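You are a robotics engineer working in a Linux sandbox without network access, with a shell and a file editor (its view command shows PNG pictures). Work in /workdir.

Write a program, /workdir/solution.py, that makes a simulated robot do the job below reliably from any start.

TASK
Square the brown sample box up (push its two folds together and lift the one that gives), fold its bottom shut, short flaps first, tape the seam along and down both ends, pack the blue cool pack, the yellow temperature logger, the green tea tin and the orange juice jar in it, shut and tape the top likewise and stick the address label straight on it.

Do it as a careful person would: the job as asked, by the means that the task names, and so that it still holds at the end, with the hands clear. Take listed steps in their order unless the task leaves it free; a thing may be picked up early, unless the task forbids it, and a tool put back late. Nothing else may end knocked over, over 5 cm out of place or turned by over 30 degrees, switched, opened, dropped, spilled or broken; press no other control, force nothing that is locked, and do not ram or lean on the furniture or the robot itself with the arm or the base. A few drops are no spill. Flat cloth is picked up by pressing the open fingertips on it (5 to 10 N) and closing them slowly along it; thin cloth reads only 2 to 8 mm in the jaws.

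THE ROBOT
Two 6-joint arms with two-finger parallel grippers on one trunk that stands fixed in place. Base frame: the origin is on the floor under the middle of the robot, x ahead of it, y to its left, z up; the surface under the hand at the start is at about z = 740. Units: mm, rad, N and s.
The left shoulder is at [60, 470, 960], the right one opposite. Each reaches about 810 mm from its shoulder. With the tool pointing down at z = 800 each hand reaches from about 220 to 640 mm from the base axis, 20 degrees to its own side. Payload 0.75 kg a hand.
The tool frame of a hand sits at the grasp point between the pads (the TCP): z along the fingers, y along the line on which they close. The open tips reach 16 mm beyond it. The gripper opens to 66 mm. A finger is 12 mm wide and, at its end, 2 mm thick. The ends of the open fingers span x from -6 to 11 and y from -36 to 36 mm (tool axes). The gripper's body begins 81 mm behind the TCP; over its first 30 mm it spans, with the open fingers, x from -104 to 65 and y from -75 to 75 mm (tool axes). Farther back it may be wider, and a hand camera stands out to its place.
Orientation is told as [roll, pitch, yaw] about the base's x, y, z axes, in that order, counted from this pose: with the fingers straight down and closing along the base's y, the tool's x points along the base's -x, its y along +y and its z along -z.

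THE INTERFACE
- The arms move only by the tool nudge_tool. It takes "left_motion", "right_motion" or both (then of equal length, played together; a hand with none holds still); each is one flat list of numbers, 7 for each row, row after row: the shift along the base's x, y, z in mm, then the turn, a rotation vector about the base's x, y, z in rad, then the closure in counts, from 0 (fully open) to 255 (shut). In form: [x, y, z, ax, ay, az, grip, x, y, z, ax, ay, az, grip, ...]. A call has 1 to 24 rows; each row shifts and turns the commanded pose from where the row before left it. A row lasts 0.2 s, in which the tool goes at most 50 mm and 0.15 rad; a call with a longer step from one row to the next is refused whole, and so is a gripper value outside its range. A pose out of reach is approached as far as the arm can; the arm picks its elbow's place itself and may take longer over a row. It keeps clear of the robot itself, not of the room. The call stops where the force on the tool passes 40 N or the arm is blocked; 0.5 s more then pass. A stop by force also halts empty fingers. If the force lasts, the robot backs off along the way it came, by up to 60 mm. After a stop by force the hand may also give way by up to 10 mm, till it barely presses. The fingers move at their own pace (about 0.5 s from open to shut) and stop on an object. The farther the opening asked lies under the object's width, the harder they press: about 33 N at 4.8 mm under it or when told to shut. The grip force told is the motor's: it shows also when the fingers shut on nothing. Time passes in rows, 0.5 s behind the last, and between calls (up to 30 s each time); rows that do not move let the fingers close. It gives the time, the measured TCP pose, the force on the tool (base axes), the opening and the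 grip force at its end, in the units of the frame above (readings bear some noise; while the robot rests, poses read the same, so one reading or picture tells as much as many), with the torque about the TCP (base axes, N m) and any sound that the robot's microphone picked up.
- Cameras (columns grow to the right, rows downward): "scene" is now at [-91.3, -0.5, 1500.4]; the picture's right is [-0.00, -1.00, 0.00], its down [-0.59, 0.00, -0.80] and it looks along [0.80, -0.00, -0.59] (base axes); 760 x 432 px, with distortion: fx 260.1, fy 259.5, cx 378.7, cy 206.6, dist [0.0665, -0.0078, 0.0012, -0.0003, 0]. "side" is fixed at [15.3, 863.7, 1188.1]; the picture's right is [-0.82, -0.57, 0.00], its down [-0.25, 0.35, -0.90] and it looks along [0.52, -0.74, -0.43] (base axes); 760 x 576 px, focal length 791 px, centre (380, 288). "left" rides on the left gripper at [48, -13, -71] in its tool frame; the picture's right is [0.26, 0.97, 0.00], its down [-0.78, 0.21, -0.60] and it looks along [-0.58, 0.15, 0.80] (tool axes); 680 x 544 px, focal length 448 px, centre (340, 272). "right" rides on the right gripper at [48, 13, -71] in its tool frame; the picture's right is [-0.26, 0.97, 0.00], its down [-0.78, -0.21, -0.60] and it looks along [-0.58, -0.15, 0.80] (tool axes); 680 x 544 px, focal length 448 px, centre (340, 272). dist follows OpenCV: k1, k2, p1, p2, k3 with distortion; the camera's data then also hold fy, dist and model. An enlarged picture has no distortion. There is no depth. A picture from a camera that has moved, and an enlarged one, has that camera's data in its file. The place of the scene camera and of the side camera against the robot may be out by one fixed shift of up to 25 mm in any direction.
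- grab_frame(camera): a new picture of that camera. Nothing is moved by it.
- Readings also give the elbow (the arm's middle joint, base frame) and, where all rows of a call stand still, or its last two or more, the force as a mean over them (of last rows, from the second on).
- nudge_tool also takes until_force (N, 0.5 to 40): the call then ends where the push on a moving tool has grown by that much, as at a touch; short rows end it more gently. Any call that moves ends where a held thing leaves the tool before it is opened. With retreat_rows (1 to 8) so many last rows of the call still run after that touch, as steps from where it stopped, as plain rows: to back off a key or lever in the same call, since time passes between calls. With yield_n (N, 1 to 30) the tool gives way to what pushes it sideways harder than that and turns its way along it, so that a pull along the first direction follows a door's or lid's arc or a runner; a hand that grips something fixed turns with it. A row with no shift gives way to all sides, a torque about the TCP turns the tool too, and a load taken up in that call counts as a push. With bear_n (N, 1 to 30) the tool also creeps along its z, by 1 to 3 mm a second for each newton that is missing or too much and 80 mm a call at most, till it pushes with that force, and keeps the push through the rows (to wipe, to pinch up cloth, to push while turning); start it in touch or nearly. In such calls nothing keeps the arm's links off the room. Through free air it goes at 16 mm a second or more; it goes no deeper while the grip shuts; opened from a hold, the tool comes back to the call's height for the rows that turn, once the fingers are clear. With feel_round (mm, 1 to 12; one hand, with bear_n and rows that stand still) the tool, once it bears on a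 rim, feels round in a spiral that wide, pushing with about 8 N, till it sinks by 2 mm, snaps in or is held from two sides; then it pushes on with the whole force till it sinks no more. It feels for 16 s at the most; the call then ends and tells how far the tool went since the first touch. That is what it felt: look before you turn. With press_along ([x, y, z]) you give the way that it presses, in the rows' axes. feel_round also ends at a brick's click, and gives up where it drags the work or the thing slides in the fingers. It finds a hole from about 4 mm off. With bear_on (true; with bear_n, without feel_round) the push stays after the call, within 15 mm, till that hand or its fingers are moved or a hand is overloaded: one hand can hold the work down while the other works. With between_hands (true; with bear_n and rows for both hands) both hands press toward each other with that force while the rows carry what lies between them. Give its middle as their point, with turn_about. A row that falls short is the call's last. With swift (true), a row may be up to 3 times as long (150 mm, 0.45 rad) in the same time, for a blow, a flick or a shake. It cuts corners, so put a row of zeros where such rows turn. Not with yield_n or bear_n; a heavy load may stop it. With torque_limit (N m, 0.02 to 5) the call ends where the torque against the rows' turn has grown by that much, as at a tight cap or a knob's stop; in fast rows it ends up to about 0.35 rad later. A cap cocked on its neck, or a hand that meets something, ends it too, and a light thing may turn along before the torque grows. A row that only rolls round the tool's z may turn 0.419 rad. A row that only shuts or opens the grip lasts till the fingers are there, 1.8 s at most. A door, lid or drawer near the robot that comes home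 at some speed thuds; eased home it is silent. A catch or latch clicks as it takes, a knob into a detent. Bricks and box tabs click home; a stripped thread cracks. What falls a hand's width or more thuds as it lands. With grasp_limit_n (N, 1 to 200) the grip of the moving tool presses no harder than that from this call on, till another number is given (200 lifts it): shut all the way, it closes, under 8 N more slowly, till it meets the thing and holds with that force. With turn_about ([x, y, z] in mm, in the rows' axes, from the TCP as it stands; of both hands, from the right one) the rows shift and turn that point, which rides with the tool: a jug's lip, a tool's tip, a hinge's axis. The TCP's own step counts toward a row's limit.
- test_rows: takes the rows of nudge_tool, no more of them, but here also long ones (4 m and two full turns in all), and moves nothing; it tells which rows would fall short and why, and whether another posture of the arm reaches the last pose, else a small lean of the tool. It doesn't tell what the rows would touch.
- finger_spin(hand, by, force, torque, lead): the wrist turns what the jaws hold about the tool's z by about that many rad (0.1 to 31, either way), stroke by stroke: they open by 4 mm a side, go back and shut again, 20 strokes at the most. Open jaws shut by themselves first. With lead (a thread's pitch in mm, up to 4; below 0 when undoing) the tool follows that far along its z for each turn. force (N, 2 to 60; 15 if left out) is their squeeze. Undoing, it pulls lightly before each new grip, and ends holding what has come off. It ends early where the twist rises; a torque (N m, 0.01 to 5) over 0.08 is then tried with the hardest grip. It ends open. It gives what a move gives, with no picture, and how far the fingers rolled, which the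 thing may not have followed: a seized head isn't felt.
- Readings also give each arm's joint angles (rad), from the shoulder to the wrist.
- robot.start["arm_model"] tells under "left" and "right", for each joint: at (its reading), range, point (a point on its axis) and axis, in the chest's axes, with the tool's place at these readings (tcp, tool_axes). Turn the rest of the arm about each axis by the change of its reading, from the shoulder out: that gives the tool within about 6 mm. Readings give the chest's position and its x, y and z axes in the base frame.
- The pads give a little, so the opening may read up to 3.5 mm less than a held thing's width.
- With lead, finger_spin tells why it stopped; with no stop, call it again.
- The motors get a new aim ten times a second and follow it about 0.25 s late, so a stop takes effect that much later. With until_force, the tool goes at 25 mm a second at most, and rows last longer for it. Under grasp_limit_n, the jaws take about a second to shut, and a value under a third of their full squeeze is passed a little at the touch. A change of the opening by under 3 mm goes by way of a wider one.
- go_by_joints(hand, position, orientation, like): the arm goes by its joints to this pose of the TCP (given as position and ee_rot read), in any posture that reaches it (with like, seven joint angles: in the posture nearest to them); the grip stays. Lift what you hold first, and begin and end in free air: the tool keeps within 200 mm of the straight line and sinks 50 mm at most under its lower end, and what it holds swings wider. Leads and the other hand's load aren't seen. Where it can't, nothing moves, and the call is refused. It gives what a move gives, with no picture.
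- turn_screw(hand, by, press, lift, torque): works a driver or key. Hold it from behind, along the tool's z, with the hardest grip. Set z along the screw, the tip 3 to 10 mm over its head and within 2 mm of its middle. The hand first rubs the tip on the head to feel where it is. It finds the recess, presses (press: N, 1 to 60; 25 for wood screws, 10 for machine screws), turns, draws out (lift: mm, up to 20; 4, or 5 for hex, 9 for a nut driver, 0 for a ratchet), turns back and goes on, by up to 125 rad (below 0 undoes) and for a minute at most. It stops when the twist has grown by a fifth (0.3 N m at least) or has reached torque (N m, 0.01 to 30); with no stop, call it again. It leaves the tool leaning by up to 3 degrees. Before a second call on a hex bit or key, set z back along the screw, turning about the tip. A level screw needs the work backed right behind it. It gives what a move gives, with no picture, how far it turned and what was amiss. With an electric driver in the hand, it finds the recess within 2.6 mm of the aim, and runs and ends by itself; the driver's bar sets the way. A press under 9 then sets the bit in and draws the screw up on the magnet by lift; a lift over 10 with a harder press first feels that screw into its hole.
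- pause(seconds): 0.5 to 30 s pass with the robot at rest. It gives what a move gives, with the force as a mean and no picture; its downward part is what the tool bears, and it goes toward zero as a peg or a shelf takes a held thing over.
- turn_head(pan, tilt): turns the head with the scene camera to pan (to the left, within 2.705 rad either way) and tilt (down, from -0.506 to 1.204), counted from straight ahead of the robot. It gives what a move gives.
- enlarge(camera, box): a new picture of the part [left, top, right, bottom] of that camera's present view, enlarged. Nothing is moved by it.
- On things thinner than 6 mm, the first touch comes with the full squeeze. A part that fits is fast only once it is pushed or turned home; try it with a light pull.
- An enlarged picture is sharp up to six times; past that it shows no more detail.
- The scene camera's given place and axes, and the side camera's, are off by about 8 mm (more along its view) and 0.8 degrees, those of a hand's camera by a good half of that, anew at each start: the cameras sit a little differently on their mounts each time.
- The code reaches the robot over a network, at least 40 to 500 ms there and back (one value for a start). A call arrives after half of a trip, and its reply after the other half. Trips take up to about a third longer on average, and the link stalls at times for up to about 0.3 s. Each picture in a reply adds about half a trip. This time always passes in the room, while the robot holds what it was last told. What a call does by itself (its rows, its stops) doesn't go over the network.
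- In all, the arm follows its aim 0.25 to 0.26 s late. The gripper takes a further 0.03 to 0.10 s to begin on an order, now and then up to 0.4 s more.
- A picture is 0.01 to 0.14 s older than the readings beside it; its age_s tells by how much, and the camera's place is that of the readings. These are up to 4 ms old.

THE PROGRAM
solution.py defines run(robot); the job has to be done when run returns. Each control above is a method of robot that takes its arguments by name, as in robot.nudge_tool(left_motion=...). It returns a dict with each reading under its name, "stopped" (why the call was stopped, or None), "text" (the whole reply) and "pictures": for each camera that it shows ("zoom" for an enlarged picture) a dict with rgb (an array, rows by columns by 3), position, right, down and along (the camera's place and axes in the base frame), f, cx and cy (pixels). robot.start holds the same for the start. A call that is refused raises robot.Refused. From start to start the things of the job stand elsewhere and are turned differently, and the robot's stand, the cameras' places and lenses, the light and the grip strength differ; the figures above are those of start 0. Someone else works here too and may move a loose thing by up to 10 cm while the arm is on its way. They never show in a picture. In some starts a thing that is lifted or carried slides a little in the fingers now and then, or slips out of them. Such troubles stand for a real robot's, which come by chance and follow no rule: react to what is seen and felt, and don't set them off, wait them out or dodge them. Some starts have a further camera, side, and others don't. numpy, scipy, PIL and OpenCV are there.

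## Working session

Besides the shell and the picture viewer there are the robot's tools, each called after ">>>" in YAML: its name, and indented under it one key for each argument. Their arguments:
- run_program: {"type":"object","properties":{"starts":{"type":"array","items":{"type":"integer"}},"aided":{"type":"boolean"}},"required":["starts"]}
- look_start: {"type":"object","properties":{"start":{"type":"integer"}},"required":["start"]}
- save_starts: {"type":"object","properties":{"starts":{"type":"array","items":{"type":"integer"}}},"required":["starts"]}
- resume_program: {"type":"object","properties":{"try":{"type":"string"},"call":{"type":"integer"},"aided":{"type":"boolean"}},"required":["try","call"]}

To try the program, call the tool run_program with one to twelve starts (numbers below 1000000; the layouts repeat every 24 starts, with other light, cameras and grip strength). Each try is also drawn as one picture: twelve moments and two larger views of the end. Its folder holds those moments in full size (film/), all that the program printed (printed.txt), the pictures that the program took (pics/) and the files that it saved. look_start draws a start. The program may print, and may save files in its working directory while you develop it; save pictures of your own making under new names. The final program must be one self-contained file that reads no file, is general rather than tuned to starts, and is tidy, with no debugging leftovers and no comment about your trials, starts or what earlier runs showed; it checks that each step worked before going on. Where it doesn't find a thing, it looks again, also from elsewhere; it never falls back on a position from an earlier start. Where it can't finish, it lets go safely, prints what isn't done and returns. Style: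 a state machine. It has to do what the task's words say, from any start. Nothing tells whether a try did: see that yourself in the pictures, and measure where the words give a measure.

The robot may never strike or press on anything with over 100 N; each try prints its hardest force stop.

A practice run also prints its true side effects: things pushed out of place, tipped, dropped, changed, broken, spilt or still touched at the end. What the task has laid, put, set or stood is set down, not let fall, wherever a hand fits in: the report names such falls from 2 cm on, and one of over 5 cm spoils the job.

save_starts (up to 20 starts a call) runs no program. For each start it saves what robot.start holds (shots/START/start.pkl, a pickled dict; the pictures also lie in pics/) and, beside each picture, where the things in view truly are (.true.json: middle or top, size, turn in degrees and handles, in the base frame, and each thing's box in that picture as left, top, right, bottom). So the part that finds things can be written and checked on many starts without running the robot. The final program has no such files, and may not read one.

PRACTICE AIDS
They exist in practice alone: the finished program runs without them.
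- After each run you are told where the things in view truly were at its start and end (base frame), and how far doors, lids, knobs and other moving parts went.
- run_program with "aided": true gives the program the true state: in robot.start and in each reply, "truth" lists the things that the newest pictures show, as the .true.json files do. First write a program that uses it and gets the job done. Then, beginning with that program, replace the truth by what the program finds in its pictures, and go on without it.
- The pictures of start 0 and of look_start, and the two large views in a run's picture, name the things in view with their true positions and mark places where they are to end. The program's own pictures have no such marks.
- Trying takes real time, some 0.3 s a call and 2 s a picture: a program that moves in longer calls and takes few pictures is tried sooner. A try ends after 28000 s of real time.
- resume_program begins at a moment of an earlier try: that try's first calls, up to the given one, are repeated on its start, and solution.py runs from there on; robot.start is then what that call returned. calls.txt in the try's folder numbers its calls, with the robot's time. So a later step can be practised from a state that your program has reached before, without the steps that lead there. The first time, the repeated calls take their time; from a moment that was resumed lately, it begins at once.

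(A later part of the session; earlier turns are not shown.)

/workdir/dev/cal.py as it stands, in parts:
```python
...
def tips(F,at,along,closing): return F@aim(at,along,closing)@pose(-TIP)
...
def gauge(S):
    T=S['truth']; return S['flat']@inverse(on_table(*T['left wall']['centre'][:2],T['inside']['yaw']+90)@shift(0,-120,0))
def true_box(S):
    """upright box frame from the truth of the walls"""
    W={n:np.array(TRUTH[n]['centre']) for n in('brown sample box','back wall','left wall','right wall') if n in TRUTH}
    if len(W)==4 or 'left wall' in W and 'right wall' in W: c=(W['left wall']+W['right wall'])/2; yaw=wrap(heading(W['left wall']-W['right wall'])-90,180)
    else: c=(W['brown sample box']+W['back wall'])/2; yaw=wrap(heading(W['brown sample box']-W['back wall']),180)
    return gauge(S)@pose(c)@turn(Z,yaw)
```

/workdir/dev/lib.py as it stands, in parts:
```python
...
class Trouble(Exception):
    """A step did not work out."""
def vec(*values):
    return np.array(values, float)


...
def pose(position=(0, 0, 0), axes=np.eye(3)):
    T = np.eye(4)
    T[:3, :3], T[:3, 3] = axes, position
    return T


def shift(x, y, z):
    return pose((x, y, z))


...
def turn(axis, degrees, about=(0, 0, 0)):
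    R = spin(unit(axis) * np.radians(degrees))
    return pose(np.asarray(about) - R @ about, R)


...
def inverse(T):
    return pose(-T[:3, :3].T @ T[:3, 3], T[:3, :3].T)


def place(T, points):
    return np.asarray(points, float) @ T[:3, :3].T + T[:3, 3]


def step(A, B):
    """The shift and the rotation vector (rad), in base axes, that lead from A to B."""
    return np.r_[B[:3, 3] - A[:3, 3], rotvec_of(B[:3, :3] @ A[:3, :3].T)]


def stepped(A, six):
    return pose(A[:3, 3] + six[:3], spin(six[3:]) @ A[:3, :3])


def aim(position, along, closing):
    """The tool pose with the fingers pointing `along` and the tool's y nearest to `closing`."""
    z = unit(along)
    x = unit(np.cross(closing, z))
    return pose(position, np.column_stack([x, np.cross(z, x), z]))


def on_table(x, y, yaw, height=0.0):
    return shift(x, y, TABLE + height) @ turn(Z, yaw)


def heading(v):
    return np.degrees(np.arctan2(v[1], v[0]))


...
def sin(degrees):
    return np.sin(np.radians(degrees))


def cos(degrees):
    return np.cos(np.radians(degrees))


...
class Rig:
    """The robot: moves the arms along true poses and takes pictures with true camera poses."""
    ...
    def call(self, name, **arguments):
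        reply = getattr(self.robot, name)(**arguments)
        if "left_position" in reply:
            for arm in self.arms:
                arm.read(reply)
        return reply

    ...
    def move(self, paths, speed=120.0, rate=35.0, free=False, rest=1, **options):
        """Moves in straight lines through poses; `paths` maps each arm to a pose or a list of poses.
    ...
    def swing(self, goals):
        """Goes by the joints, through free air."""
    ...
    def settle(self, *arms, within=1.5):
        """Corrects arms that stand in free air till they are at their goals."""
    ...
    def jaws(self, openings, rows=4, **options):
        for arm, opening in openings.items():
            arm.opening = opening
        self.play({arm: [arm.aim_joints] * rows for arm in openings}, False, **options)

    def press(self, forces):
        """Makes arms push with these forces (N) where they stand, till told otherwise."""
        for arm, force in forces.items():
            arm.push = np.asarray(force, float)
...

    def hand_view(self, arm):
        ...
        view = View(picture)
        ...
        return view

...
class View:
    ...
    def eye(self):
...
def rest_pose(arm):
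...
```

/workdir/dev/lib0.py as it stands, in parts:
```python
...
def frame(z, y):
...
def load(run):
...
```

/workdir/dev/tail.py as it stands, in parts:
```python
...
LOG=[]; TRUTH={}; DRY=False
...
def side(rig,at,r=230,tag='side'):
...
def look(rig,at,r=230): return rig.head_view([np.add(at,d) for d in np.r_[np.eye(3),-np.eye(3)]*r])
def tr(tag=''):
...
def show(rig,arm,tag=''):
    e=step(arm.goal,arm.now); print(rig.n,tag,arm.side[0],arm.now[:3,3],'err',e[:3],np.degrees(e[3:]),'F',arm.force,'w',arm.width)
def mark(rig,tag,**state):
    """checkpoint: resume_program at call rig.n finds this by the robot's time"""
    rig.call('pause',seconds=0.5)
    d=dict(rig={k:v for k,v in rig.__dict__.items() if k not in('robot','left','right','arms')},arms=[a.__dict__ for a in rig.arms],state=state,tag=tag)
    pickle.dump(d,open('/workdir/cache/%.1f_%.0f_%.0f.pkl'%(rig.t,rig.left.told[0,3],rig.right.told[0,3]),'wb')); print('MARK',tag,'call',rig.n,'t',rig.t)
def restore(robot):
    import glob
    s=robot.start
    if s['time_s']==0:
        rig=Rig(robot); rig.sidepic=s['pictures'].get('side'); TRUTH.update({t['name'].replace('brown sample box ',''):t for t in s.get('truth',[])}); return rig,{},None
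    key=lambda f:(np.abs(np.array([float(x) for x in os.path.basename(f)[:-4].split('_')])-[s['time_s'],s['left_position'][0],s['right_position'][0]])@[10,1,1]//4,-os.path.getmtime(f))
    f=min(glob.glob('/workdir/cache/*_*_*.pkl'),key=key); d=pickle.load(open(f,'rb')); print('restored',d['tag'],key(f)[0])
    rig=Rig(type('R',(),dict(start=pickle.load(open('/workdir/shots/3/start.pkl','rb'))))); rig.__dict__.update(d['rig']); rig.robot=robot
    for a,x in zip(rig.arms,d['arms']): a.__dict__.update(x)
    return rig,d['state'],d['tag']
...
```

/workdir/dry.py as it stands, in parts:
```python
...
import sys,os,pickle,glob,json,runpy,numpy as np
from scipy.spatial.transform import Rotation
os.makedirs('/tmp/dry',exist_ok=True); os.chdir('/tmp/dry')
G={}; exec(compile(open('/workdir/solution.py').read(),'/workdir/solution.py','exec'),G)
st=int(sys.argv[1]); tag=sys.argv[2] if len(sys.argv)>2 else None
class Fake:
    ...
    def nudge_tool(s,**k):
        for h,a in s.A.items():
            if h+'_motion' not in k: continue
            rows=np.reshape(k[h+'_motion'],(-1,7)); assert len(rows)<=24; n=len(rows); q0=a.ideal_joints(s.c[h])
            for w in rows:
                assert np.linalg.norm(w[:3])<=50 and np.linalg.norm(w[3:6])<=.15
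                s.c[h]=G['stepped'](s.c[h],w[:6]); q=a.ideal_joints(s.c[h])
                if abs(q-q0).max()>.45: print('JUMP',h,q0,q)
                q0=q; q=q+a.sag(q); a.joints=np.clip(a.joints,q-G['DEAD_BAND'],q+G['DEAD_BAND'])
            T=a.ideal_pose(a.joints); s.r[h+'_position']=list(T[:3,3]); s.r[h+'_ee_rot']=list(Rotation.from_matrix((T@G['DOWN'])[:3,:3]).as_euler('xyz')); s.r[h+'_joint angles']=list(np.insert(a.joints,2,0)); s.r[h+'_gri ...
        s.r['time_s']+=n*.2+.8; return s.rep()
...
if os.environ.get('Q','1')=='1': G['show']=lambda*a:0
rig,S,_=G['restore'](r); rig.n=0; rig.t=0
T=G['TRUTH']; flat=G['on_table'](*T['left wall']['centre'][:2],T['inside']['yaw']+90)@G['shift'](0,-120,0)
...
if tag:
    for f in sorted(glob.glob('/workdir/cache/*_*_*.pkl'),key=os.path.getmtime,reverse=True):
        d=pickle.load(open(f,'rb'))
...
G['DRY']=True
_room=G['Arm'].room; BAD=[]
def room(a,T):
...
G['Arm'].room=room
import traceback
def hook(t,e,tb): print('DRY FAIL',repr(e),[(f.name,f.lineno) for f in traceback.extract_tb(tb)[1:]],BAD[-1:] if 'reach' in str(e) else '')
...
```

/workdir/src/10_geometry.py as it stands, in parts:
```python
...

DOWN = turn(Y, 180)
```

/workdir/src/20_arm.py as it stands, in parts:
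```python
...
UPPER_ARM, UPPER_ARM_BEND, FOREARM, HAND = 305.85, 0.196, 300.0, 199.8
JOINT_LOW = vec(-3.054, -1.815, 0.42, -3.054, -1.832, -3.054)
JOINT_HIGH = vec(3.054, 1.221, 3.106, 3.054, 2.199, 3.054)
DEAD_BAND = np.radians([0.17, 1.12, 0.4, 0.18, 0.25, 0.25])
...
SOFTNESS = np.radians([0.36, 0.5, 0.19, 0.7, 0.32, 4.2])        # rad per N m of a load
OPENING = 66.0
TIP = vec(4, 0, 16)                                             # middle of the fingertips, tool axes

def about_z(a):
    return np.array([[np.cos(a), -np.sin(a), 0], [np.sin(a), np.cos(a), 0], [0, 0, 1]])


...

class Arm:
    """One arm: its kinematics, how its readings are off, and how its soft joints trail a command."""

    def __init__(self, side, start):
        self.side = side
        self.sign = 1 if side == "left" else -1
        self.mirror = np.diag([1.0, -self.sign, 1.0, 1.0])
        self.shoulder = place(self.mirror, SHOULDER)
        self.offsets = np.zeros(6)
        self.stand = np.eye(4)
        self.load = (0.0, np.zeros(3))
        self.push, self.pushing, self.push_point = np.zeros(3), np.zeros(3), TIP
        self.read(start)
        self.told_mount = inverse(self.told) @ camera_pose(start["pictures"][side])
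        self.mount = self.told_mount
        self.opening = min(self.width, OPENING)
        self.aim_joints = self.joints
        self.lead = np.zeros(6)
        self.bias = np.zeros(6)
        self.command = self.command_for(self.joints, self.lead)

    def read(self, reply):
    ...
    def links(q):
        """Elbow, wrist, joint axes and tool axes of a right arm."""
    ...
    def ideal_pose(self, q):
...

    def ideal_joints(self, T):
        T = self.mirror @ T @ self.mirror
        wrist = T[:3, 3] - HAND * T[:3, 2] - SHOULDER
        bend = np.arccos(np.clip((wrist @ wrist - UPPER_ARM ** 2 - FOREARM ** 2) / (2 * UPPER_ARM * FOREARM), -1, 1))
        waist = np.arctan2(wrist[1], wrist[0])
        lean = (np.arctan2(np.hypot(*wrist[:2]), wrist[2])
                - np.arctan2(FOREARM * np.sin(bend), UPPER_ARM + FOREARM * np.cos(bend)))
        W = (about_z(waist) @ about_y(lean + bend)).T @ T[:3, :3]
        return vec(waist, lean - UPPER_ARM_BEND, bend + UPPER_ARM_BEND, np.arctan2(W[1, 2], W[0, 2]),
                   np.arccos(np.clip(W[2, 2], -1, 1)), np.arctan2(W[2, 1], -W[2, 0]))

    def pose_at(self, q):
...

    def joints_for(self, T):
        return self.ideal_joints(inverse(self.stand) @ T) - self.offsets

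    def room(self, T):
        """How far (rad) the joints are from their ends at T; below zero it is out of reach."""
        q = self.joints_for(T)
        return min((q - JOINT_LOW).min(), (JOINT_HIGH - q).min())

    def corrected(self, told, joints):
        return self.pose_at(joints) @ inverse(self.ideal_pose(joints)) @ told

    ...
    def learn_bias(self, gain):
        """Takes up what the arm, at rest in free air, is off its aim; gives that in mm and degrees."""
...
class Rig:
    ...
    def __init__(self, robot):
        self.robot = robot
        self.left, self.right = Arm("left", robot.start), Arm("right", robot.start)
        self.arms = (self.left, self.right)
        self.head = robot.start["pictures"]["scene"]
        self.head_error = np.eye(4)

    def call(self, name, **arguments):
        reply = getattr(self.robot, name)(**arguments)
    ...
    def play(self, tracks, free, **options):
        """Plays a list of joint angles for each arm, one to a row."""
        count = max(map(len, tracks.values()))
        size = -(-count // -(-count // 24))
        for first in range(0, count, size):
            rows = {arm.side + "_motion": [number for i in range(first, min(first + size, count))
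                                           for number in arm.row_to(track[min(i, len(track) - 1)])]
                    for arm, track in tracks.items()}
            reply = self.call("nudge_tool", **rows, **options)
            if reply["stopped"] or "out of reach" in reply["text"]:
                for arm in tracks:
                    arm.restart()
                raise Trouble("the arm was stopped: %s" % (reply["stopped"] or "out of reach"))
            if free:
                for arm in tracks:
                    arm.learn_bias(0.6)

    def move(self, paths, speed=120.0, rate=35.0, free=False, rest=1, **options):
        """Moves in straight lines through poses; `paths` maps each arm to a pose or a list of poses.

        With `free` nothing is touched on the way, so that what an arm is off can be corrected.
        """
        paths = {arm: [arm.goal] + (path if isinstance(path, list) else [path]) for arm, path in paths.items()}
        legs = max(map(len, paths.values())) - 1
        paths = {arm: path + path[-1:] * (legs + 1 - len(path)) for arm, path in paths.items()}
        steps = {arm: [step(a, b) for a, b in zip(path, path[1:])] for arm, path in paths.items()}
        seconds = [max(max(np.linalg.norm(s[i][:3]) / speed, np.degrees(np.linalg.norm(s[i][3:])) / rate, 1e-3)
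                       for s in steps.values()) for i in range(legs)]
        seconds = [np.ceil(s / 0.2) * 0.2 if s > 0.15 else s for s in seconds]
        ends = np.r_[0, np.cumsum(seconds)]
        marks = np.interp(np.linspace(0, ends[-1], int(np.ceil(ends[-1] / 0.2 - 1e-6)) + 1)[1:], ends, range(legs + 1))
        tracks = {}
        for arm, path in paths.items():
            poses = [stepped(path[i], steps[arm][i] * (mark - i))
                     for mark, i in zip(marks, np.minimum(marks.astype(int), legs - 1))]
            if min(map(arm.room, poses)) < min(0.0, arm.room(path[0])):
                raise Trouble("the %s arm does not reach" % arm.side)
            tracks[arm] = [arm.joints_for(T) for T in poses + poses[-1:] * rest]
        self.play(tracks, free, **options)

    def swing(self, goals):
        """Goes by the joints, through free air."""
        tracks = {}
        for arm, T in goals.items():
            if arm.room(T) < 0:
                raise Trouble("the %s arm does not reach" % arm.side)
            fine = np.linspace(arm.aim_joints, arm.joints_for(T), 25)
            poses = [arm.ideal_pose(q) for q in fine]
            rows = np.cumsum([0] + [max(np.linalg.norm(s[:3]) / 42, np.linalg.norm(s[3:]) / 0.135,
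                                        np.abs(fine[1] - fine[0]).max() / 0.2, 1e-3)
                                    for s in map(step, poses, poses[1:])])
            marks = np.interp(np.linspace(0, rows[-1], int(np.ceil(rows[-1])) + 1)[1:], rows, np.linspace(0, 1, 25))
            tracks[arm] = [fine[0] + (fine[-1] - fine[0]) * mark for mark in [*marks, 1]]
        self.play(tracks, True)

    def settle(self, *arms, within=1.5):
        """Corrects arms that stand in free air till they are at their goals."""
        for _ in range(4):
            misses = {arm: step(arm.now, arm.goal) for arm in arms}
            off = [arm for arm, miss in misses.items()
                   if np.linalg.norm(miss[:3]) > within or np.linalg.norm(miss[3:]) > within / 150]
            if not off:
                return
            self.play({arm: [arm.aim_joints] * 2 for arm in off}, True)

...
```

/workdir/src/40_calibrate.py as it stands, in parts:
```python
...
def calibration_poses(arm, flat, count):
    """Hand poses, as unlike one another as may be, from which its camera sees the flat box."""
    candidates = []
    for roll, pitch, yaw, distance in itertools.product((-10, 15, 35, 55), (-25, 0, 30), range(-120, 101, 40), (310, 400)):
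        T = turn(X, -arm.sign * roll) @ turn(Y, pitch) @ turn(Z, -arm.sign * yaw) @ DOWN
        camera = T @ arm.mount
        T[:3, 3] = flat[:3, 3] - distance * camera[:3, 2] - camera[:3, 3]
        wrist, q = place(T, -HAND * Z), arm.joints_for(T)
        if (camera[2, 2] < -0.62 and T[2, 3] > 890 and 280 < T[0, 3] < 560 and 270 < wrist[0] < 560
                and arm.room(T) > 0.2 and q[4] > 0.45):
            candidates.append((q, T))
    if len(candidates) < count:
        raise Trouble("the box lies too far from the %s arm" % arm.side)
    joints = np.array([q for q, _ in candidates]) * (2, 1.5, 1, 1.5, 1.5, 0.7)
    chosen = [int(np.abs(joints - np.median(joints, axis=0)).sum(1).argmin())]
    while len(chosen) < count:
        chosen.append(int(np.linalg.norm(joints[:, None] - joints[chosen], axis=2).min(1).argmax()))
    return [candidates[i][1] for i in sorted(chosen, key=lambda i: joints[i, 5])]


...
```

```bash
cd /workdir; python3 - <<'E'
p='src/20_arm.py'; s=open(p).read()
s=s.replace('''    def ideal_joints(self, T):
''','''    def ideal_joints(self, T, near=None):
        """Of the wrist's two postures this takes the one nearest to `near`, else the one bent forward."""
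''')
s=s.replace('''        return vec(waist, lean - UPPER_ARM_BEND, bend + UPPER_ARM_BEND, np.arctan2(W[1, 2], W[0, 2]),
                   np.arccos(np.clip(W[2, 2], -1, 1)), np.arctan2(W[2, 1], -W[2, 0]))
''','''        postures = [vec(waist, lean - UPPER_ARM_BEND, bend + UPPER_ARM_BEND, np.arctan2(s * W[1, 2], s * W[0, 2]),
                        s * np.arccos(np.clip(W[2, 2], -1, 1)), np.arctan2(s * W[2, 1], -s * W[2, 0])) for s in (1, -1)]
        return postures[near is not None and int(np.cos(postures[0][3] - near[3]) < 0)]
''')
s=s.replace('''    def joints_for(self, T):
        return self.ideal_joints(inverse(self.stand) @ T) - self.offsets

    def room(self, T):
        """How far (rad) the joints are from their ends at T; below zero it is out of reach."""
        q = self.joints_for(T)
        return min((q - JOINT_LOW).min(), (JOINT_HIGH - q).min())
''','''    def joints_for(self, T, near=None):
        return self.ideal_joints(inverse(self.stand) @ T, near) - self.offsets

    def track(self, poses, near):
        """The joints along a path that sets out from the posture `near`."""
        return list(itertools.accumulate(poses, lambda q, T: self.joints_for(T, q), initial=near))[1:]

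    def postures(self, T):
        q = self.joints_for(T)
        return q, self.joints_for(T, q + np.pi)
''')
s=s.replace('''class Arm:''','''def room(track):
    """How far (rad) the joints stay from their ends along a track; below zero it is out of reach."""
    track = np.atleast_2d(track)
    wraps = np.abs(np.diff(track, axis=0)).max(initial=0) > np.pi
    return -1.0 if wraps else min((track - JOINT_LOW).min(), (JOINT_HIGH - track).min())


class Arm:''')
s=s.replace('''            if min(map(arm.room, poses)) < min(0.0, arm.room(path[0])):
                raise Trouble("the %s arm does not reach" % arm.side)
            tracks[arm] = [arm.joints_for(T) for T in poses + poses[-1:] * rest]
''','''            tracks[arm] = arm.track(poses + poses[-1:] * rest, arm.aim_joints)
            if room([arm.aim_joints] + tracks[arm]) < min(0.0, room(arm.aim_joints)):
                raise Trouble("the %s arm does not reach" % arm.side)
''')
s=s.replace('''        """Goes by the joints, through free air."""
        tracks = {}
        for arm, T in goals.items():
            if arm.room(T) < 0:
                raise Trouble("the %s arm does not reach" % arm.side)
            fine = np.linspace(arm.aim_joints, arm.joints_for(T), 25)
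''','''        """Goes by the joints, through free air; a goal is a pose or a posture."""
        tracks = {}
        for arm, goal in goals.items():
            q = goal if goal.ndim == 1 else arm.joints_for(goal)
            if room(q) < 0:
                raise Trouble("the %s arm does not reach" % arm.side)
            fine = np.linspace(arm.aim_joints, q, 25)
''')
s=s.replace("JOINT_LOW = vec(-3.054, -1.815, 0.42, -3.054, -1.832, -3.054)","JOINT_LOW = vec(-2.95, -1.75, 0.42, -2.95, -1.75, -2.95)").replace("JOINT_HIGH = vec(3.054, 1.221, 3.106, 3.054, 2.199, 3.054)","JOINT_HIGH = vec(2.95, 1.17, 3.0, 2.95, 2.12, 2.95)")
open(p,'w').write(s)
p='src/40_calibrate.py'; s=open(p).read(); s=s.replace("arm.room(T) > 0.2","room(q) > 0.12"); open(p,'w').write(s)
p='dry.py'; s=open(p).read()
a=s.index("_room=G['Arm'].room"); b=s.index('import traceback')
s=s[:a]+'''_room=G['room']; BAD=[]
def room(t):
    r=_room(t); t=np.atleast_2d(t)
    if r<0: BAD.append((round(r,2),t[0],t[len(t)//2],t[-1]))
    return r
G['room']=room
'''+s[b:]
s=s.replace("q0=a.ideal_joints(s.c[h])","q0=a.ideal_joints(s.c[h],a.joints)").replace("q=a.ideal_joints(s.c[h])","q=a.ideal_joints(s.c[h],q0)")
open(p,'w').write(s)
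E
ls runs/00[1-8]*/pics | grep -c zoom; ls runs/00[1-8]*/pics/*zoom*png | head -40 | tr '\n' ' '
```

```text
20
runs/003_start0/pics/002_zoom.png runs/003_start0/pics/003_zoom.png runs/003_start0/pics/004_zoom.png runs/003_start0/pics/005_zoom.png runs/003_start0/pics/006_zoom.png runs/003_start0/pics/007_zoom.png runs/005_start20/pics/005_zoom.png runs/005_start27/pics/005_zoom.png runs/005_start3/pics/005_zoom.png runs/005_start44/pics/004_zoom.png 
```

```bash
cd /workdir; cat >> dev/cal.py <<'E'
def both(rig,path,**k): rig.move({a:[p[a] for p in path] for a in path[0]},**k)
def rep(rig,t): look(rig,vec(400,20,880),230); tr(t)
def sd(rig,at=(400,20,890),r=210): side(rig,vec(*at),r)
ROLLER=vec(108,-62.6,0)
def gun_at(s,z,e,y=0):
    u=vec(-cos(e),0,-sin(e)); return pose((s,y,z),np.column_stack([u,np.cross(Y,u),Y]))@pose(-ROLLER)
E
cat > dev/e11.py <<'E'
def main(rig,S,tag):
    L,R=rig.arms; B=S['B']@shift(6,-5,0)@turn(Z,1.5)
    def hold(B,lean,gap=0): return {a:tips(B,(0,a.sign*(123.7+gap),12),(-a.sign*sin(lean),-a.sign*cos(lean),0),-a.sign*Z) for a in rig.arms}
    L.opening=R.opening=52
    both(rig,[hold(shift(0,0,130)@B,0,40),hold(B,0,30)],free=True); rig.move(hold(B,0),speed=40); rig.press({a:-a.sign*6*B[:3,1] for a in rig.arms})
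    U=on_table(400,0,60,137.3); A=shift(0,0,20)@B
    rig.move(hold(A,0))
    for k in (.33,.66,1):
        T=stepped(A,step(A,shift(0,0,20)@U)*k)
        for a in rig.arms: a.push=-a.sign*6*T[:3,1]
        rig.move(hold(T,35*k),rest=0)
    rig.move(hold(U,35),speed=40); rig.press({a:0*Z for a in rig.arms}); rig.move(hold(U,35,25),speed=40); rep(rig,'yawed')
    B=S['B']=U if DRY else true_box(S); print(B[:3,3],heading(B[:,0]))
    rig.move({a:shift(0,a.sign*20,190)@a.goal for a in rig.arms})
    def Q(ph,r=68,off=6): return {a:tips(B,(a.sign*(85-r*sin(ph)+off*cos(ph)),0,50.5+r*cos(ph)+off*sin(ph)),(-a.sign*cos(e),0,-sin(e)),-a.sign*Y) for a in rig.arms for e in [np.interp(ph,[0,90],[35,42])]}
    def go(a,b): both(rig,[Q(t,r=np.interp(t,[40,90],[68,45])) for t in np.linspace(a,b,int(abs(b-a)/8)+2)],speed=60)
    rig.swing({a:shift(0,0,80)@T for a,T in Q(-15).items()}); rig.move(Q(-15),free=True)
    go(-15,25); rep(rig,25); go(25,60); rep(rig,60); go(60,90); rep(rig,90); sd(rig); go(90,20); rep(rig,'off')
    rig.move({a:shift(0,a.sign*60,60)@a.goal for a in rig.arms}); mark(rig,'long',**S)
    G=gauge(S)@on_table(461,-219,5,30); g=aim((-92,-26.3,0),(sin(20),0,-cos(20)),Y); R.opening=66
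    rig.swing({R:shift(0,0,130)@G@g}); rig.hand_view(R); rig.move({R:shift(0,0,40)@G@g},free=True); rig.move({R:G@g},speed=50); rig.settle(R); f0=R.force
    rig.jaws({R:0},5); show(rig,R,'gripped'); rig.hand_view(R); S['g']=inverse(G)@R.now; S['G']=G
    rig.move({R:shift(0,0,150)@G@g},speed=60); show(rig,R,'lifted'); rig.hand_view(R); tr()
    M=on_table(330,-230,180,200); T=M@gun_at(0,0,80)@g; print(R.postures(T)); rig.swing({R:R.postures(T)[1]}); show(rig,R,'up'); print(R.joints); rig.hand_view(R); tr()
    look(rig,place(M,(0,0,100)),130); side(rig,place(M,(0,0,100)),130); mark(rig,'gun',**S)
E
./b dev/cal.py dev/e11.py && ./dry.py 3 bent | tail -9
```

```text
DRY FAIL Trouble('the left arm does not reach') [('main', 761), ('move', 319)] [(np.float64(-0.05), array([ 0.6,  0.5,  2.4,  2.5,  1.4, -1.5]), array([ 0.9,  0.5,  2.5,  2.9,  1.3, -1.6]), array([ 1. ,  0.5,  2.4,  3. ,  1.3, -1.6]))]
```

```bash
cd /workdir; python3 - <<'E'
p='src/10_geometry.py'; s=open(p).read()
s=s.replace('''DOWN = turn(Y, 180)''','''def between(A, B, count):
    """So many poses on the straight way from A to B, the last being B."""
    return [stepped(A, step(A, B) * (i + 1) / count) for i in range(count)]


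class Block:
    """A cuboid about the origin of a frame."""

    def __init__(self, frame, half):
        self.frame, self.half = frame, np.asarray(half, float)

    def distance(self, points):
        beyond = np.abs(place(inverse(self.frame), points)) - self.half
        return np.linalg.norm(np.maximum(beyond, 0), axis=-1) + np.minimum(beyond.max(-1), 0)

    def corners(self):
        return place(self.frame, self.half * list(itertools.product((-1, 1), repeat=3)))


DOWN = turn(Y, 180)
HALF_TURN = turn(Z, 180)''')
open(p,'w').write(s)
p='src/20_arm.py'; s=open(p).read()
s=s.replace('''

def about_z(a):''','''HAND_BALLS = np.array([(x, s * y, z, radius) for s in (1, -1) for x, y, z, radius in (
    (4, 30, 6, 10), (8, 40, -20, 18), (10, 45, -52, 24), (0, 50, -100, 30), (52, 6, -78, 15), (-82, 6, -102, 27),
    (0, 8, -135, 38), (0, 8, -195, 40))], float)
CLUTTER = Block(on_table(0, 0, 0), (2000, 2000, 78))             # all that lies about on the table
SURROUNDINGS = [CLUTTER, Block(shift(0, 0, 740), (190, 2000, 100)), Block(shift(-130, 0, 1200), (90, 90, 600)),
                Block(shift(1000, 0, 740), (240, 2000, 400))]


def about_z(a):''',1)
s=s.replace('''        self.load = (0.0, np.zeros(3))
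''','''        self.load, self.load_balls = (0.0, np.zeros(3)), np.zeros((0, 4))
''')
s=s.replace('''    def corrected(self''','''    def ease(self, path):
        """How well the arm can follow a path (below zero: not at all), and the posture to begin it in."""
        poses = path[:1] + [T for A, B in zip(path, path[1:]) for T in between(A, B, 4)]
        rated = []
        for q in self.postures(path[0]):
            track = np.array(self.track(poses, q))
            score = min(room(track), np.abs(track[:, 4]).min() / 1.5, 0.3)
            rated.append((score * (1 - 0.04 * np.abs(q - self.aim_joints).sum()) if score > 0 else score, q))
        return max(rated, key=lambda pair: pair[0])

    def balls(self, q):
        """Balls (x, y, z, radius) that cover the hand, its load and the forearm."""
        elbow, wrist, _, _ = self.links(q)
        hand = np.vstack([HAND_BALLS, self.load_balls])
        return np.column_stack([np.vstack([place(self.pose_at(q), hand[:, :3]), place(self.mirror, np.linspace(wrist, elbow, 6))]),
                                np.r_[hand[:, 3], [32] * 6]])

    def corrected(self''')
a=s.index('    def swing(self'); b=s.index('    def settle')
s=s[:a]+'''    def route(self, arm, goal, others):
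        """Postures, one to a row, that lead to the posture `goal` clear of the scene and of the balls `others`."""
        def clearance(q):
            balls = arm.balls(q)
            return min(gap(balls, others), *((block.distance(balls[:, :3]) - balls[:, 3]).min()
                                             for block in SURROUNDINGS + self.obstacles))

        def fine(corners):
            return np.vstack([np.linspace(a, b, 2 + int(np.abs((b - a) * SWEEP).max() / 20)) for a, b in zip(corners, corners[1:])])

        def worst(postures):
            gone = np.r_[0, np.cumsum(np.abs(np.diff(postures, axis=0) * SWEEP).max(1))]
            wanted = np.minimum(20, np.minimum(ends[0] + 0.1 * gone, ends[1] + 0.1 * (gone[-1] - gone)) - 4)
            return min(clearance(q) - least for q, least in zip(postures, wanted))

        start, dice = arm.aim_joints, np.random.default_rng(0)
        ends = clearance(start), clearance(goal)
        detours = [[]]
        for size in np.linspace(0.15, 1, 30):
            away = np.r_[dice.uniform((-0.7, -0.9, -0.5), (0.2, -0.2, 0.5)), dice.uniform(-0.4, 0.4, 3)] * size
            detours += [[(start + goal) / 2 + away], [start + away, goal + away]]
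        for vias in detours:
            postures = fine([start, *(np.clip(q, JOINT_LOW, JOINT_HIGH) for q in vias), goal])
            if worst(postures) >= 0:
                poses = [arm.ideal_pose(q) for q in postures]
                rows = np.cumsum([0] + [max(np.linalg.norm(s[:3]) / 42, np.linalg.norm(s[3:]) / 0.135, np.abs(d).max() / 0.2, 1e-3)
                                        for s, d in zip(map(step, poses, poses[1:]), np.diff(postures, axis=0))])
                marks = np.linspace(0, rows[-1], int(np.ceil(rows[-1])) + 1)[1:]
                return [*np.column_stack([np.interp(marks, rows, joint) for joint in postures.T]), goal]
        raise Trouble("the %s arm finds no free way" % arm.side)

    def swing(self, goals):
        """Goes by the joints through free air. A goal is a pose, or a path: the arm gets ready to follow it."""
        tracks = {}
        for arm, goal in goals.items():
            score, q = arm.ease(goal) if isinstance(goal, list) else (room(arm.joints_for(goal)), arm.joints_for(goal))
            if score < 0:
                raise Trouble("the %s arm does not reach" % arm.side)
            other = self.left if arm is self.right else self.right
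            track = self.route(arm, q, other.balls(tracks[other][-1] if tracks else other.aim_joints))
            if tracks and gap(np.vstack([*map(arm.balls, track)]), np.vstack([*map(other.balls, tracks[other])])) < 30:
                self.play(tracks, True)
                tracks = {}
            tracks[arm] = track
        self.play(tracks, True)

'''+s[b:]
s=s.replace('''class Arm:''','''def gap(balls, others):
    return (cdist(balls[:, :3], others[:, :3]) - balls[:, 3:] - others[:, 3]).min()


class Arm:''')
s=s.replace("OPENING = 66.0","SWEEP = vec(500, 500, 400, 200, 220, 100)                       # mm that the hand goes for one rad\nOPENING = 66.0")
s=s.replace("        self.head_error = np.eye(4)\n","        self.head_error = np.eye(4)\n        self.obstacles = []\n")
s=s.replace('''            if free:
                for arm in tracks:
                    arm.learn_bias(0.6)
''','''            if free:
                for arm in tracks:
                    arm.learn_bias(0.6)
        for arm in tracks:
            arm.aim_joints = arm.joints_for(arm.goal, arm.joints)
''')
open(p,'w').write(s)
p='src/10_geometry.py'; s=open(p).read()
s=s.replace("from scipy.spatial.transform","from scipy.spatial.distance import cdist\nfrom scipy.spatial.transform"); open(p,'w').write(s)
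p='dev/e11.py'; s=open(p).read()
s=s.replace("    both(rig,[hold(shift(0,0,130)@B,0,40),hold(B,0,30)],free=True);","    U=on_table(400,0,60,137.3); rig.obstacles=[Block(B,(89,124,138))]; rig.swing({a:[hold(B,0,30)[a],hold(U,35)[a]] for a in rig.arms}); print(L.joints,L.aim_joints);")
s=s.replace("    rig.move({a:shift(0,a.sign*20,190)@a.goal for a in rig.arms})\n","    rig.obstacles=[Block(B,(89,124,138))]\n")
s=s.replace("rig.swing({a:shift(0,0,80)@T for a,T in Q(-15).items()})","rig.swing({a:[T,Q(90)[a]] for a,T in Q(-15,off=20).items()})")
s=s.replace("print(R.postures(T)); rig.swing({R:R.postures(T)[1]})","rig.swing({R:[T]})")
open(p,'w').write(s)
E
./b dev/cal.py dev/e11.py && time ./dry.py 3 bent | tail -9
```

```text
DRY FAIL Trouble('the right arm does not reach') [('main', 837), ('swing', 411)] [(np.float64(-0.09), array([ 0.4,  0.7,  1.9, -1.3, -1.4,  2. ]), array([ 0.4,  0.9,  1.5, -1.5, -1.5,  2.3]), array([ 0.4,  1.3,  0.7, -1.6, -1.6,  2.8]))]
real	0m0.618s
user	0m0.704s
sys	0m0.093s
```

```bash
cd /workdir
sed -i 's/on_table(400,0,60,137.3)/on_table(390,0,58,137.3)/g; s/hold(U,35/hold(U,42/g; s/hold(T,35\*k)/hold(T,42*k)/' dev/e11.py; ./b dev/cal.py dev/e11.py && time ./dry.py 3 bent | tail -9
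```

```text
[ 0.2  0.6  2.1  1.8  1.5 -1.3] [ 0.2  0.6  2.1  1.8  1.5 -1.3]
[390.    0.  877.3] 58.00000000000001
mark long 130 36
[ 0.2 -0.3  2.   1.2  1.3  1.3]
mark gun 142 52
dry ok 142 calls 52 s
real	0m2.030s
user	0m1.820s
sys	0m0.165s
```

>>> resume_program:
  try: "019_start3"
  call: 106
  aided: true

```text
start 3: the program ran to its end; ended at 207 s after 1 calls; force stops 1, the hardest at 40 N; side effects: parcel right bottom is still touched; parcel left bottom is still touched; picture: runs/020_start3/film.png
truly, at the start (base frame, mm): brown sample box middle [415.0, 170.0, 742.0], turned -90.0 degrees; blue cool pack middle [585.0, 454.0, 752.0], turned 176.0 degrees; brown sample box inside top [370.0, 170.0, 828.0], turned -90.0 degrees; yellow temperature logger middle [416.0, 466.0, 750.0], turned -163.0 degrees; green tea tin middle [301.0, 328.0, 760.0], turned 100.0 degrees; orange juice jar middle [407.0, 358.0, 770.0], turned 14.0 degrees; address label middle [410.0, -390.0, 815.0], turned -90.0 degrees; brown sample box back bottom flap middle [321.0, 0.0, 752.0], turned to 0.0 degrees (shut 90.0, open 0.0); brown sample box back wall middle [415.0, 0.0, 752.0], turned to 178.0 degrees (shut 90.0, open 0.0); brown sample box back top flap middle [509.0, 0.0, 752.0], turned to 0.0 degrees (shut 90.0, open 0.0); brown sample box front bottom flap middle [321.0, 170.0, 742.0], turned to 0.0 degrees (shut 90.0, open 0.0); brown sample box left bottom flap middle [325.0, 205.0, 749.0], turned to 0.0 degrees (shut 90.0, open 0.0); brown sample box left wall middle [415.0, 205.0, 749.0], turned to 2.0 degrees (shut 90.0, open 0.0); red tape gun middle [424.0, -233.0, 769.0], turned 5.0 degrees; brown sample box front top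 flap middle [509.0, 170.0, 742.0], turned to 0.0 degrees (shut 90.0, open 0.0); brown sample box left top flap middle [505.0, 205.0, 749.0], turned to 0.0 degrees (shut 90.0, open 0.0)
truly, at the end (base frame, mm): brown sample box middle [305.0, 32.0, 875.0], turned -88.0 degrees; blue cool pack middle [585.0, 454.0, 752.0], turned 176.0 degrees; brown sample box inside top [391.0, 34.0, 920.0], turned -88.0 degrees; yellow temperature logger middle [416.0, 466.0, 750.0], turned -163.0 degrees; green tea tin middle [301.0, 328.0, 760.0], turned 100.0 degrees; orange juice jar middle [407.0, 358.0, 770.0], turned 14.0 degrees; address label middle [410.0, -390.0, 815.0], turned -90.0 degrees; brown sample box left bottom flap middle [388.0, 111.0, 925.0], turned to 86.4 degrees (shut 90.0, open 0.0); brown sample box right bottom flap middle [395.0, -47.0, 921.0], turned to 91.1 degrees (shut 90.0, open 0.0); brown sample box right wall middle [395.0, -90.0, 875.0], turned to 88.4 degrees (shut 90.0, open 0.0); brown sample box left wall middle [389.0, 154.0, 875.0], turned to 88.4 degrees (shut 90.0, open 0.0); brown sample box back bottom flap middle [478.0, 32.0, 970.0], turned to 0.0 degrees (shut 90.0, open 0.0); brown sample box front bottom flap middle [304.0, 32.0, 969.0], turned to 0.3 degrees (shut 90.0, open 0.0); brown sample box right top flap middle [395.0, -90.0, 786.0], turned to -0.0 degrees (shut 90.0, open 0.0); brown sample box left top flap middle [389.0, 154.0, 785.0], turned to -0.0 degrees (shut 90.0, open 0.0); brown sample box back wall middle [479.0, 32.0, 876.0], turned to 91.6 degrees (shut 90.0, open 0.0)
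truly, parts that move: brown sample box back bottom flap turns from 90 (shut) to 0 (open) degrees: 0 at the start, 0 to 0 on the way, 0 at the end; brown sample box back wall turns from 90 (shut) to 0 (open) degrees: 178 at the start, 45 to 178 on the way, 91.6 at the end; brown sample box back top flap turns from 90 (shut) to 0 (open) degrees: 0 at the start, 0 to 0 on the way, 0 at the end; brown sample box front bottom flap turns from 90 (shut) to 0 (open) degrees: 0 at the start, 0 to 0.3 on the way, 0.3 at the end; brown sample box left bottom flap turns from 90 (shut) to 0 (open) degrees: 0 at the start, 0 to 142.9 on the way, 86.4 at the end; brown sample box left wall turns from 90 (shut) to 0 (open) degrees: 2 at the start, 2 to 135 on the way, 88.4 at the end; brown sample box front top flap turns from 90 (shut) to 0 (open) degrees: 0 at the start, 0 to 0.1 on the way, 0.1 at the end; brown sample box left top flap turns from 90 (shut) to 0 (open) degrees: 0 at the start, 0 to 0 on the way, -0 at the end
restored bent 0.0
  ! 107 ['stopped in row 12 (left hand): the force on the tool passed its limit at 40 N (the readings are from after the stop); the commanded pose is now the measured one']
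EXC Trouble('the arm was stopped: stopped in row 12 (left hand): the force on the tool passed its limit at 40 N (t [('main', 837), ('swing', 418), ('play', 344)]
real 3 cpu 1
```

```bash
cd /workdir; ./lv '*' 4 480
```

```text
ls: cannot access 'runs/020_start3/views/*.png': No such file or directory
```

View /workdir/v/m.png

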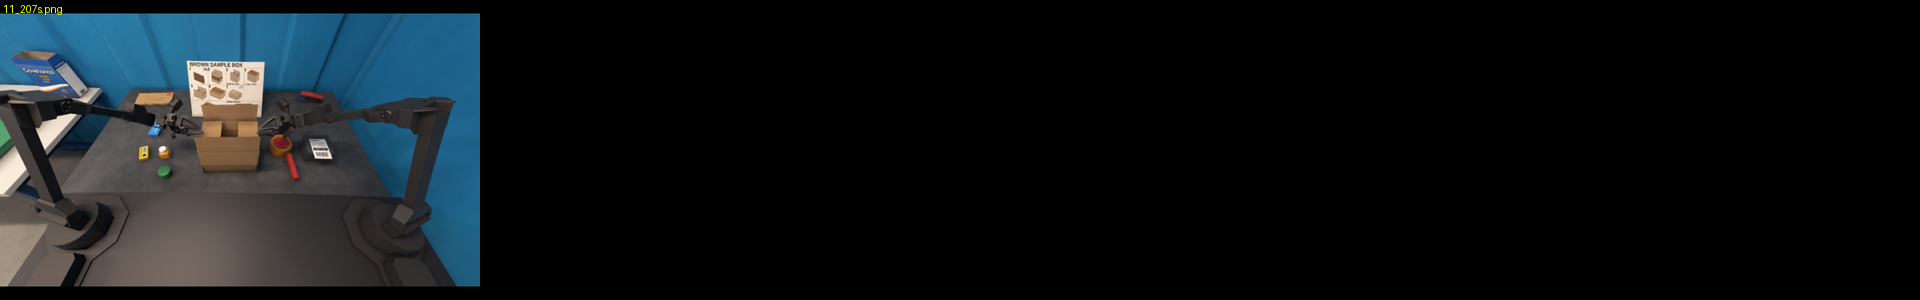

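```bash
cd /workdir; sed -i 's/^    L.opening=R.opening=52/    L.opening=R.opening=52; rig.move({a:shift(0,a.sign*80,30)@a.goal for a in rig.arms})/' dev/e11.py; ./b dev/cal.py dev/e11.py && ./dry.py 3 bent | tail -1
```

```text
dry ok 143 calls 54 s
```

>>> resume_program:
  try: "019_start3"
  call: 106
  aided: true

```text
start 3: the program ran to its end; ended at 236 s after 18 calls; force stops 1, the hardest at 40 N; side effects: parcel back bottom is still touched; parcel front bottom is still touched; picture: runs/021_start3/film.png
truly, at the start (base frame, mm): brown sample box middle [415.0, 170.0, 742.0], turned -90.0 degrees; blue cool pack middle [585.0, 454.0, 752.0], turned 176.0 degrees; brown sample box inside top [370.0, 170.0, 828.0], turned -90.0 degrees; yellow temperature logger middle [416.0, 466.0, 750.0], turned -163.0 degrees; green tea tin middle [301.0, 328.0, 760.0], turned 100.0 degrees; orange juice jar middle [407.0, 358.0, 770.0], turned 14.0 degrees; address label middle [410.0, -390.0, 815.0], turned -90.0 degrees; brown sample box back bottom flap middle [321.0, 0.0, 752.0], turned to 0.0 degrees (shut 90.0, open 0.0); brown sample box back wall middle [415.0, 0.0, 752.0], turned to 178.0 degrees (shut 90.0, open 0.0); brown sample box back top flap middle [509.0, 0.0, 752.0], turned to 0.0 degrees (shut 90.0, open 0.0); brown sample box front bottom flap middle [321.0, 170.0, 742.0], turned to 0.0 degrees (shut 90.0, open 0.0); brown sample box left bottom flap middle [325.0, 205.0, 749.0], turned to 0.0 degrees (shut 90.0, open 0.0); brown sample box left wall middle [415.0, 205.0, 749.0], turned to 2.0 degrees (shut 90.0, open 0.0); red tape gun middle [424.0, -233.0, 769.0], turned 5.0 degrees; brown sample box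 front top flap middle [509.0, 170.0, 742.0], turned to 0.0 degrees (shut 90.0, open 0.0); brown sample box left top flap middle [505.0, 205.0, 749.0], turned to 0.0 degrees (shut 90.0, open 0.0)
truly, at the end (base frame, mm): brown sample box middle [376.0, -58.0, 876.0], turned -32.0 degrees; blue cool pack middle [585.0, 454.0, 752.0], turned 176.0 degrees; brown sample box inside top [422.0, 16.0, 920.0], turned -32.0 degrees; yellow temperature logger middle [416.0, 466.0, 750.0], turned -163.0 degrees; green tea tin middle [301.0, 328.0, 760.0], turned 100.0 degrees; orange juice jar middle [407.0, 358.0, 770.0], turned 14.0 degrees; address label middle [410.0, -390.0, 815.0], turned -90.0 degrees; brown sample box back bottom flap middle [466.0, 84.0, 968.0], turned to 8.6 degrees (shut 90.0, open 0.0); brown sample box front bottom flap middle [381.0, -51.0, 970.0], turned to 10.3 degrees (shut 90.0, open 0.0); brown sample box back wall middle [469.0, 89.0, 875.0], turned to 90.3 degrees (shut 90.0, open 0.0); brown sample box right bottom flap middle [491.0, -27.0, 933.0], turned to 75.5 degrees (shut 90.0, open 0.0); brown sample box left bottom flap middle [355.0, 58.0, 932.0], turned to 77.7 degrees (shut 90.0, open 0.0); brown sample box right wall middle [526.0, -49.0, 876.0], turned to 89.7 degrees (shut 90.0, open 0.0); brown sample box left wall middle [320.0, 81.0, 876.0], turned to 89.7 degrees (shut 90.0, open 0.0); brown sample box back top flap middle [464.0, 81.0, 782.0], turned to 11.0 degrees (shut 90.0, open 0.0); brown sample box front top flap middle [375.0, -59.0, 783.0], turned to -1.2 degrees (shut 90.0, open 0.0)
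truly, parts that move: brown sample box back bottom flap turns from 90 (shut) to 0 (open) degrees: 0 at the start, 0 to 9 on the way, 8.6 at the end; brown sample box back wall turns from 90 (shut) to 0 (open) degrees: 178 at the start, 90.3 to 178 on the way, 90.3 at the end; brown sample box back top flap turns from 90 (shut) to 0 (open) degrees: 0 at the start, 0 to 12 on the way, 11 at the end; brown sample box front bottom flap turns from 90 (shut) to 0 (open) degrees: 0 at the start, 0 to 10.5 on the way, 10.3 at the end; brown sample box left bottom flap turns from 90 (shut) to 0 (open) degrees: 0 at the start, 0 to 77.7 on the way, 77.7 at the end; brown sample box left wall turns from 90 (shut) to 0 (open) degrees: 2 at the start, 2 to 89.7 on the way, 89.7 at the end; brown sample box front top flap turns from 90 (shut) to 0 (open) degrees: 0 at the start, -1.3 to 0.6 on the way, -1.2 at the end; brown sample box left top flap turns from 90 (shut) to 0 (open) degrees: 0 at the start, 0 to 0 on the way, -0 at the end
restored bent 0.0
[ 0.2  0.6  2.1  1.8  1.5 -1.3] [ 0.2  0.6  2.1  1.8  1.5 -1.3]
  truth yawed bbf=0 bw=92 lbf=77 ltf=-0 lw=88 rbf=75 rtf=-0 rw=88 | box [347, -80, 876] yaw -31 tilt 90 | gun [424, -233, 769] yaw 5 tilt 0
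[391.3  -3.3 876. ] 58.98871550912891
  truth 25 bbf=9 btf=6 bw=90 fbf=10 ftf=-1 lbf=78 lw=90 rbf=75 rw=90 | box [357, -73, 876] yaw -32 tilt 90
  ! 124 ['stopped in row 5 (left hand): the force on the tool passed its limit at 40 N (the readings are from after the stop); the commanded pose is now the measured one']
EXC Trouble('the arm was stopped: stopped in row 5 (left hand): the force on the tool passed its limit at 40 N (th [('main', 850), ('go', 848), ('both', 827), ('move', 372), ('play', 344)]
real 28 cpu 2
```

```bash
cd /workdir; ./lv '*' 4 480
```

```text
(no output)
```

View /workdir/v/m.png

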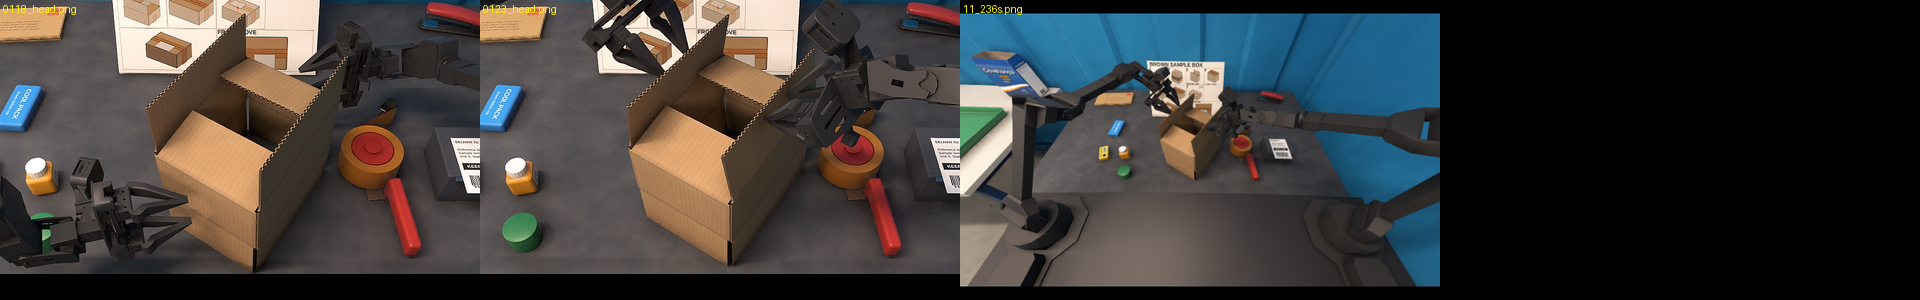

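```bash
cd /workdir; python3 - <<'E'
p='dev/tail.py'; s=open(p).read()
a=s.index('def mark(')
s=s[:a]+'''import copy, glob
SNAPS=[]; STATE={}
_play=Rig.play
def _snap(rig):
    SNAPS.append(dict(n=rig.n,key=(rig.t,rig.left.told[0,3],rig.right.told[0,3]),rig={k:copy.copy(v) if k=='obstacles' else v for k,v in rig.__dict__.items() if k not in('robot','left','right','arms')},
        arms=copy.deepcopy([a.__dict__ for a in rig.arms]),state=copy.deepcopy({k:v for k,v in STATE.items() if k not in('rig','left','right')})))
def _p(rig,*a,**k):
    try: return _play(rig,*a,**k)
    finally: _snap(rig)
Rig.play=_p
def mark(rig,tag,**state):
    STATE.update(state); STATE['tag']=tag; rig.call('pause',seconds=0.5); _snap(rig); print('MARK',tag,'call',rig.n,'t',rig.t)
class _P(pickle.Pickler):
    def persistent_id(s,o): return o.__name__ if isinstance(o,type) and globals().get(o.__name__) is o and o.__module__==__name__ else None
class _U(pickle.Unpickler):
    def persistent_load(s,n): return globals()[n]
def snaps(f): return _U(open(f,'rb')).load()
def apply_snap(rig,d):
    rig.__dict__.update(d['rig'])
    for a,x in zip(rig.arms,d['arms']): a.__dict__.update(x)
    STATE.update(d['state'])
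def restore(robot):
    s=robot.start
    if s['time_s']==0:
        rig=Rig(robot); rig.n=0; rig.t=0; rig.sidepic=s['pictures'].get('side'); TRUTH.update({t['name'].replace('brown sample box ',''):t for t in s.get('truth',[])}); return rig
    rig=Rig(type('R',(),dict(start=pickle.load(open('/workdir/shots/3/start.pkl','rb'))))); rig.robot=robot
    off=lambda k:np.abs(np.array(k,float)-[s['time_s'],s['left_position'][0],s['right_position'][0]])@[10,1,1]
    for f in glob.glob('/workdir/cache/*_*_*.pkl'):
        if off(os.path.basename(f)[:-4].split('_'))<4: d=pickle.load(open(f,'rb')); d['state']['tag']=d['tag']; apply_snap(rig,d); return rig
    for f in sorted(glob.glob('/workdir/runs/*/snaps.pkl'),reverse=True):
        d=min(snaps(f) or [dict(key=(0,0,0))],key=lambda d:off(d['key']))
        if off(d['key'])<4: apply_snap(rig,d); return rig
    raise RuntimeError('no snapshot')
def run(robot):
    rig=restore(robot); t=time.time()
    try: main(rig,STATE,STATE.get('tag'))
    except Exception as e: print('EXC',repr(e)[:110],[(f.name,f.lineno) for f in traceback.extract_tb(e.__traceback__)[1:]])
    finally:
        pickle.dump(LOG,open('log.pkl','wb')); _P(open('snaps.pkl','wb')).dump(SNAPS); print('real %.0f cpu %.0f'%(time.time()-t,time.process_time()))
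'''
open(p,'w').write(s)
p='dry.py'; s=open(p).read()
s=s.replace("G={}; exec","G={'__name__':'sol'}; exec").replace("rig,S,_=G['restore'](r); rig.n=0; rig.t=0","rig=G['restore'](r); S=G['STATE']")
a=s.index("    for f in sorted(glob.glob('/workdir/cache"); b=s.index("    for a,x in zip(rig.arms")
s=s[:a]+'''    if ':' in tag: d=[d for d in G['snaps'](glob.glob('/workdir/runs/%s_*/snaps.pkl'%tag.split(':')[0])[0]) if d['n']<=int(tag.split(':')[1])][-1]; print('snapshot at call',d['n'])
    else: d=[d for f in sorted(glob.glob('/workdir/cache/*_*_*.pkl'),key=os.path.getmtime) for d in [pickle.load(open(f,'rb'))] if d['tag']==tag][-1]; d['state']['tag']=tag
    G['apply_snap'](rig,d); tag=S.get('tag')
'''+s[b:]
open(p,'w').write(s)
E
python3 - <<'E'
p='/workdir/dev/e11.py'; s=open(p).read()
a=s.index("    L,R=rig.arms"); b=s.index("    def Q(ph,r=68")
s=s[:a]+'''    L,R=rig.arms; rep(rig,'')
    B=S['B']=on_table(390,0,58,137.3) if DRY else true_box(S)
    rig.obstacles=[Block(B,(89,124,138))]; L.opening=R.opening=20
    def P(a,ph,r=70,off=3):
        e=np.interp(ph,[90,150],[70,90]); return B@aim((0,a.sign*(120-r*sin(ph)+off*cos(ph)),46.7+r*cos(ph)+off*sin(ph)),(0,-a.sign*cos(e),-sin(e)),-a.sign*X)@shift(1.3,0,-16)
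    for a in rig.arms:
        path=[P(a,50,off=15)]+[P(a,t) for t in range(70,171,10)]
        path=[B@turn(Y,a.sign*0)@inverse(B)@T for T in path]
        print(a.ease(path))
        rig.swing({a:path}); rig.move({a:path},speed=60); rep(rig,170); show(rig,a); rig.move({a:path[::-1]+[shift(0,0,60)@path[0]]}); rig.swing({a:rest_pose(a)}); rep(rig,'off')
    L.opening=R.opening=52
'''+s[b:]
open('/workdir/dev/e12.py','w').write(s)
E
./b dev/cal.py dev/e12.py && ./dry.py 3 021:117
```

```text
Traceback (most recent call last):
  File "/workdir/./dry.py", line 34, in <module>
    if ':' in tag: d=[d for d in G['snaps'](glob.glob('/workdir/runs/%s_*/snaps.pkl'%tag.split(':')[0])[0]) if d['n']<=int(tag.split(':')[1])][-1]; print('snapshot at call',d['n'])
                                            ~~~~~~~~~~~~~~~~~~~~~~~~~~~~~~~~~~~~~~~~~~~~~~~~~~~~~~~~~~~^^^
IndexError: list index out of range
```

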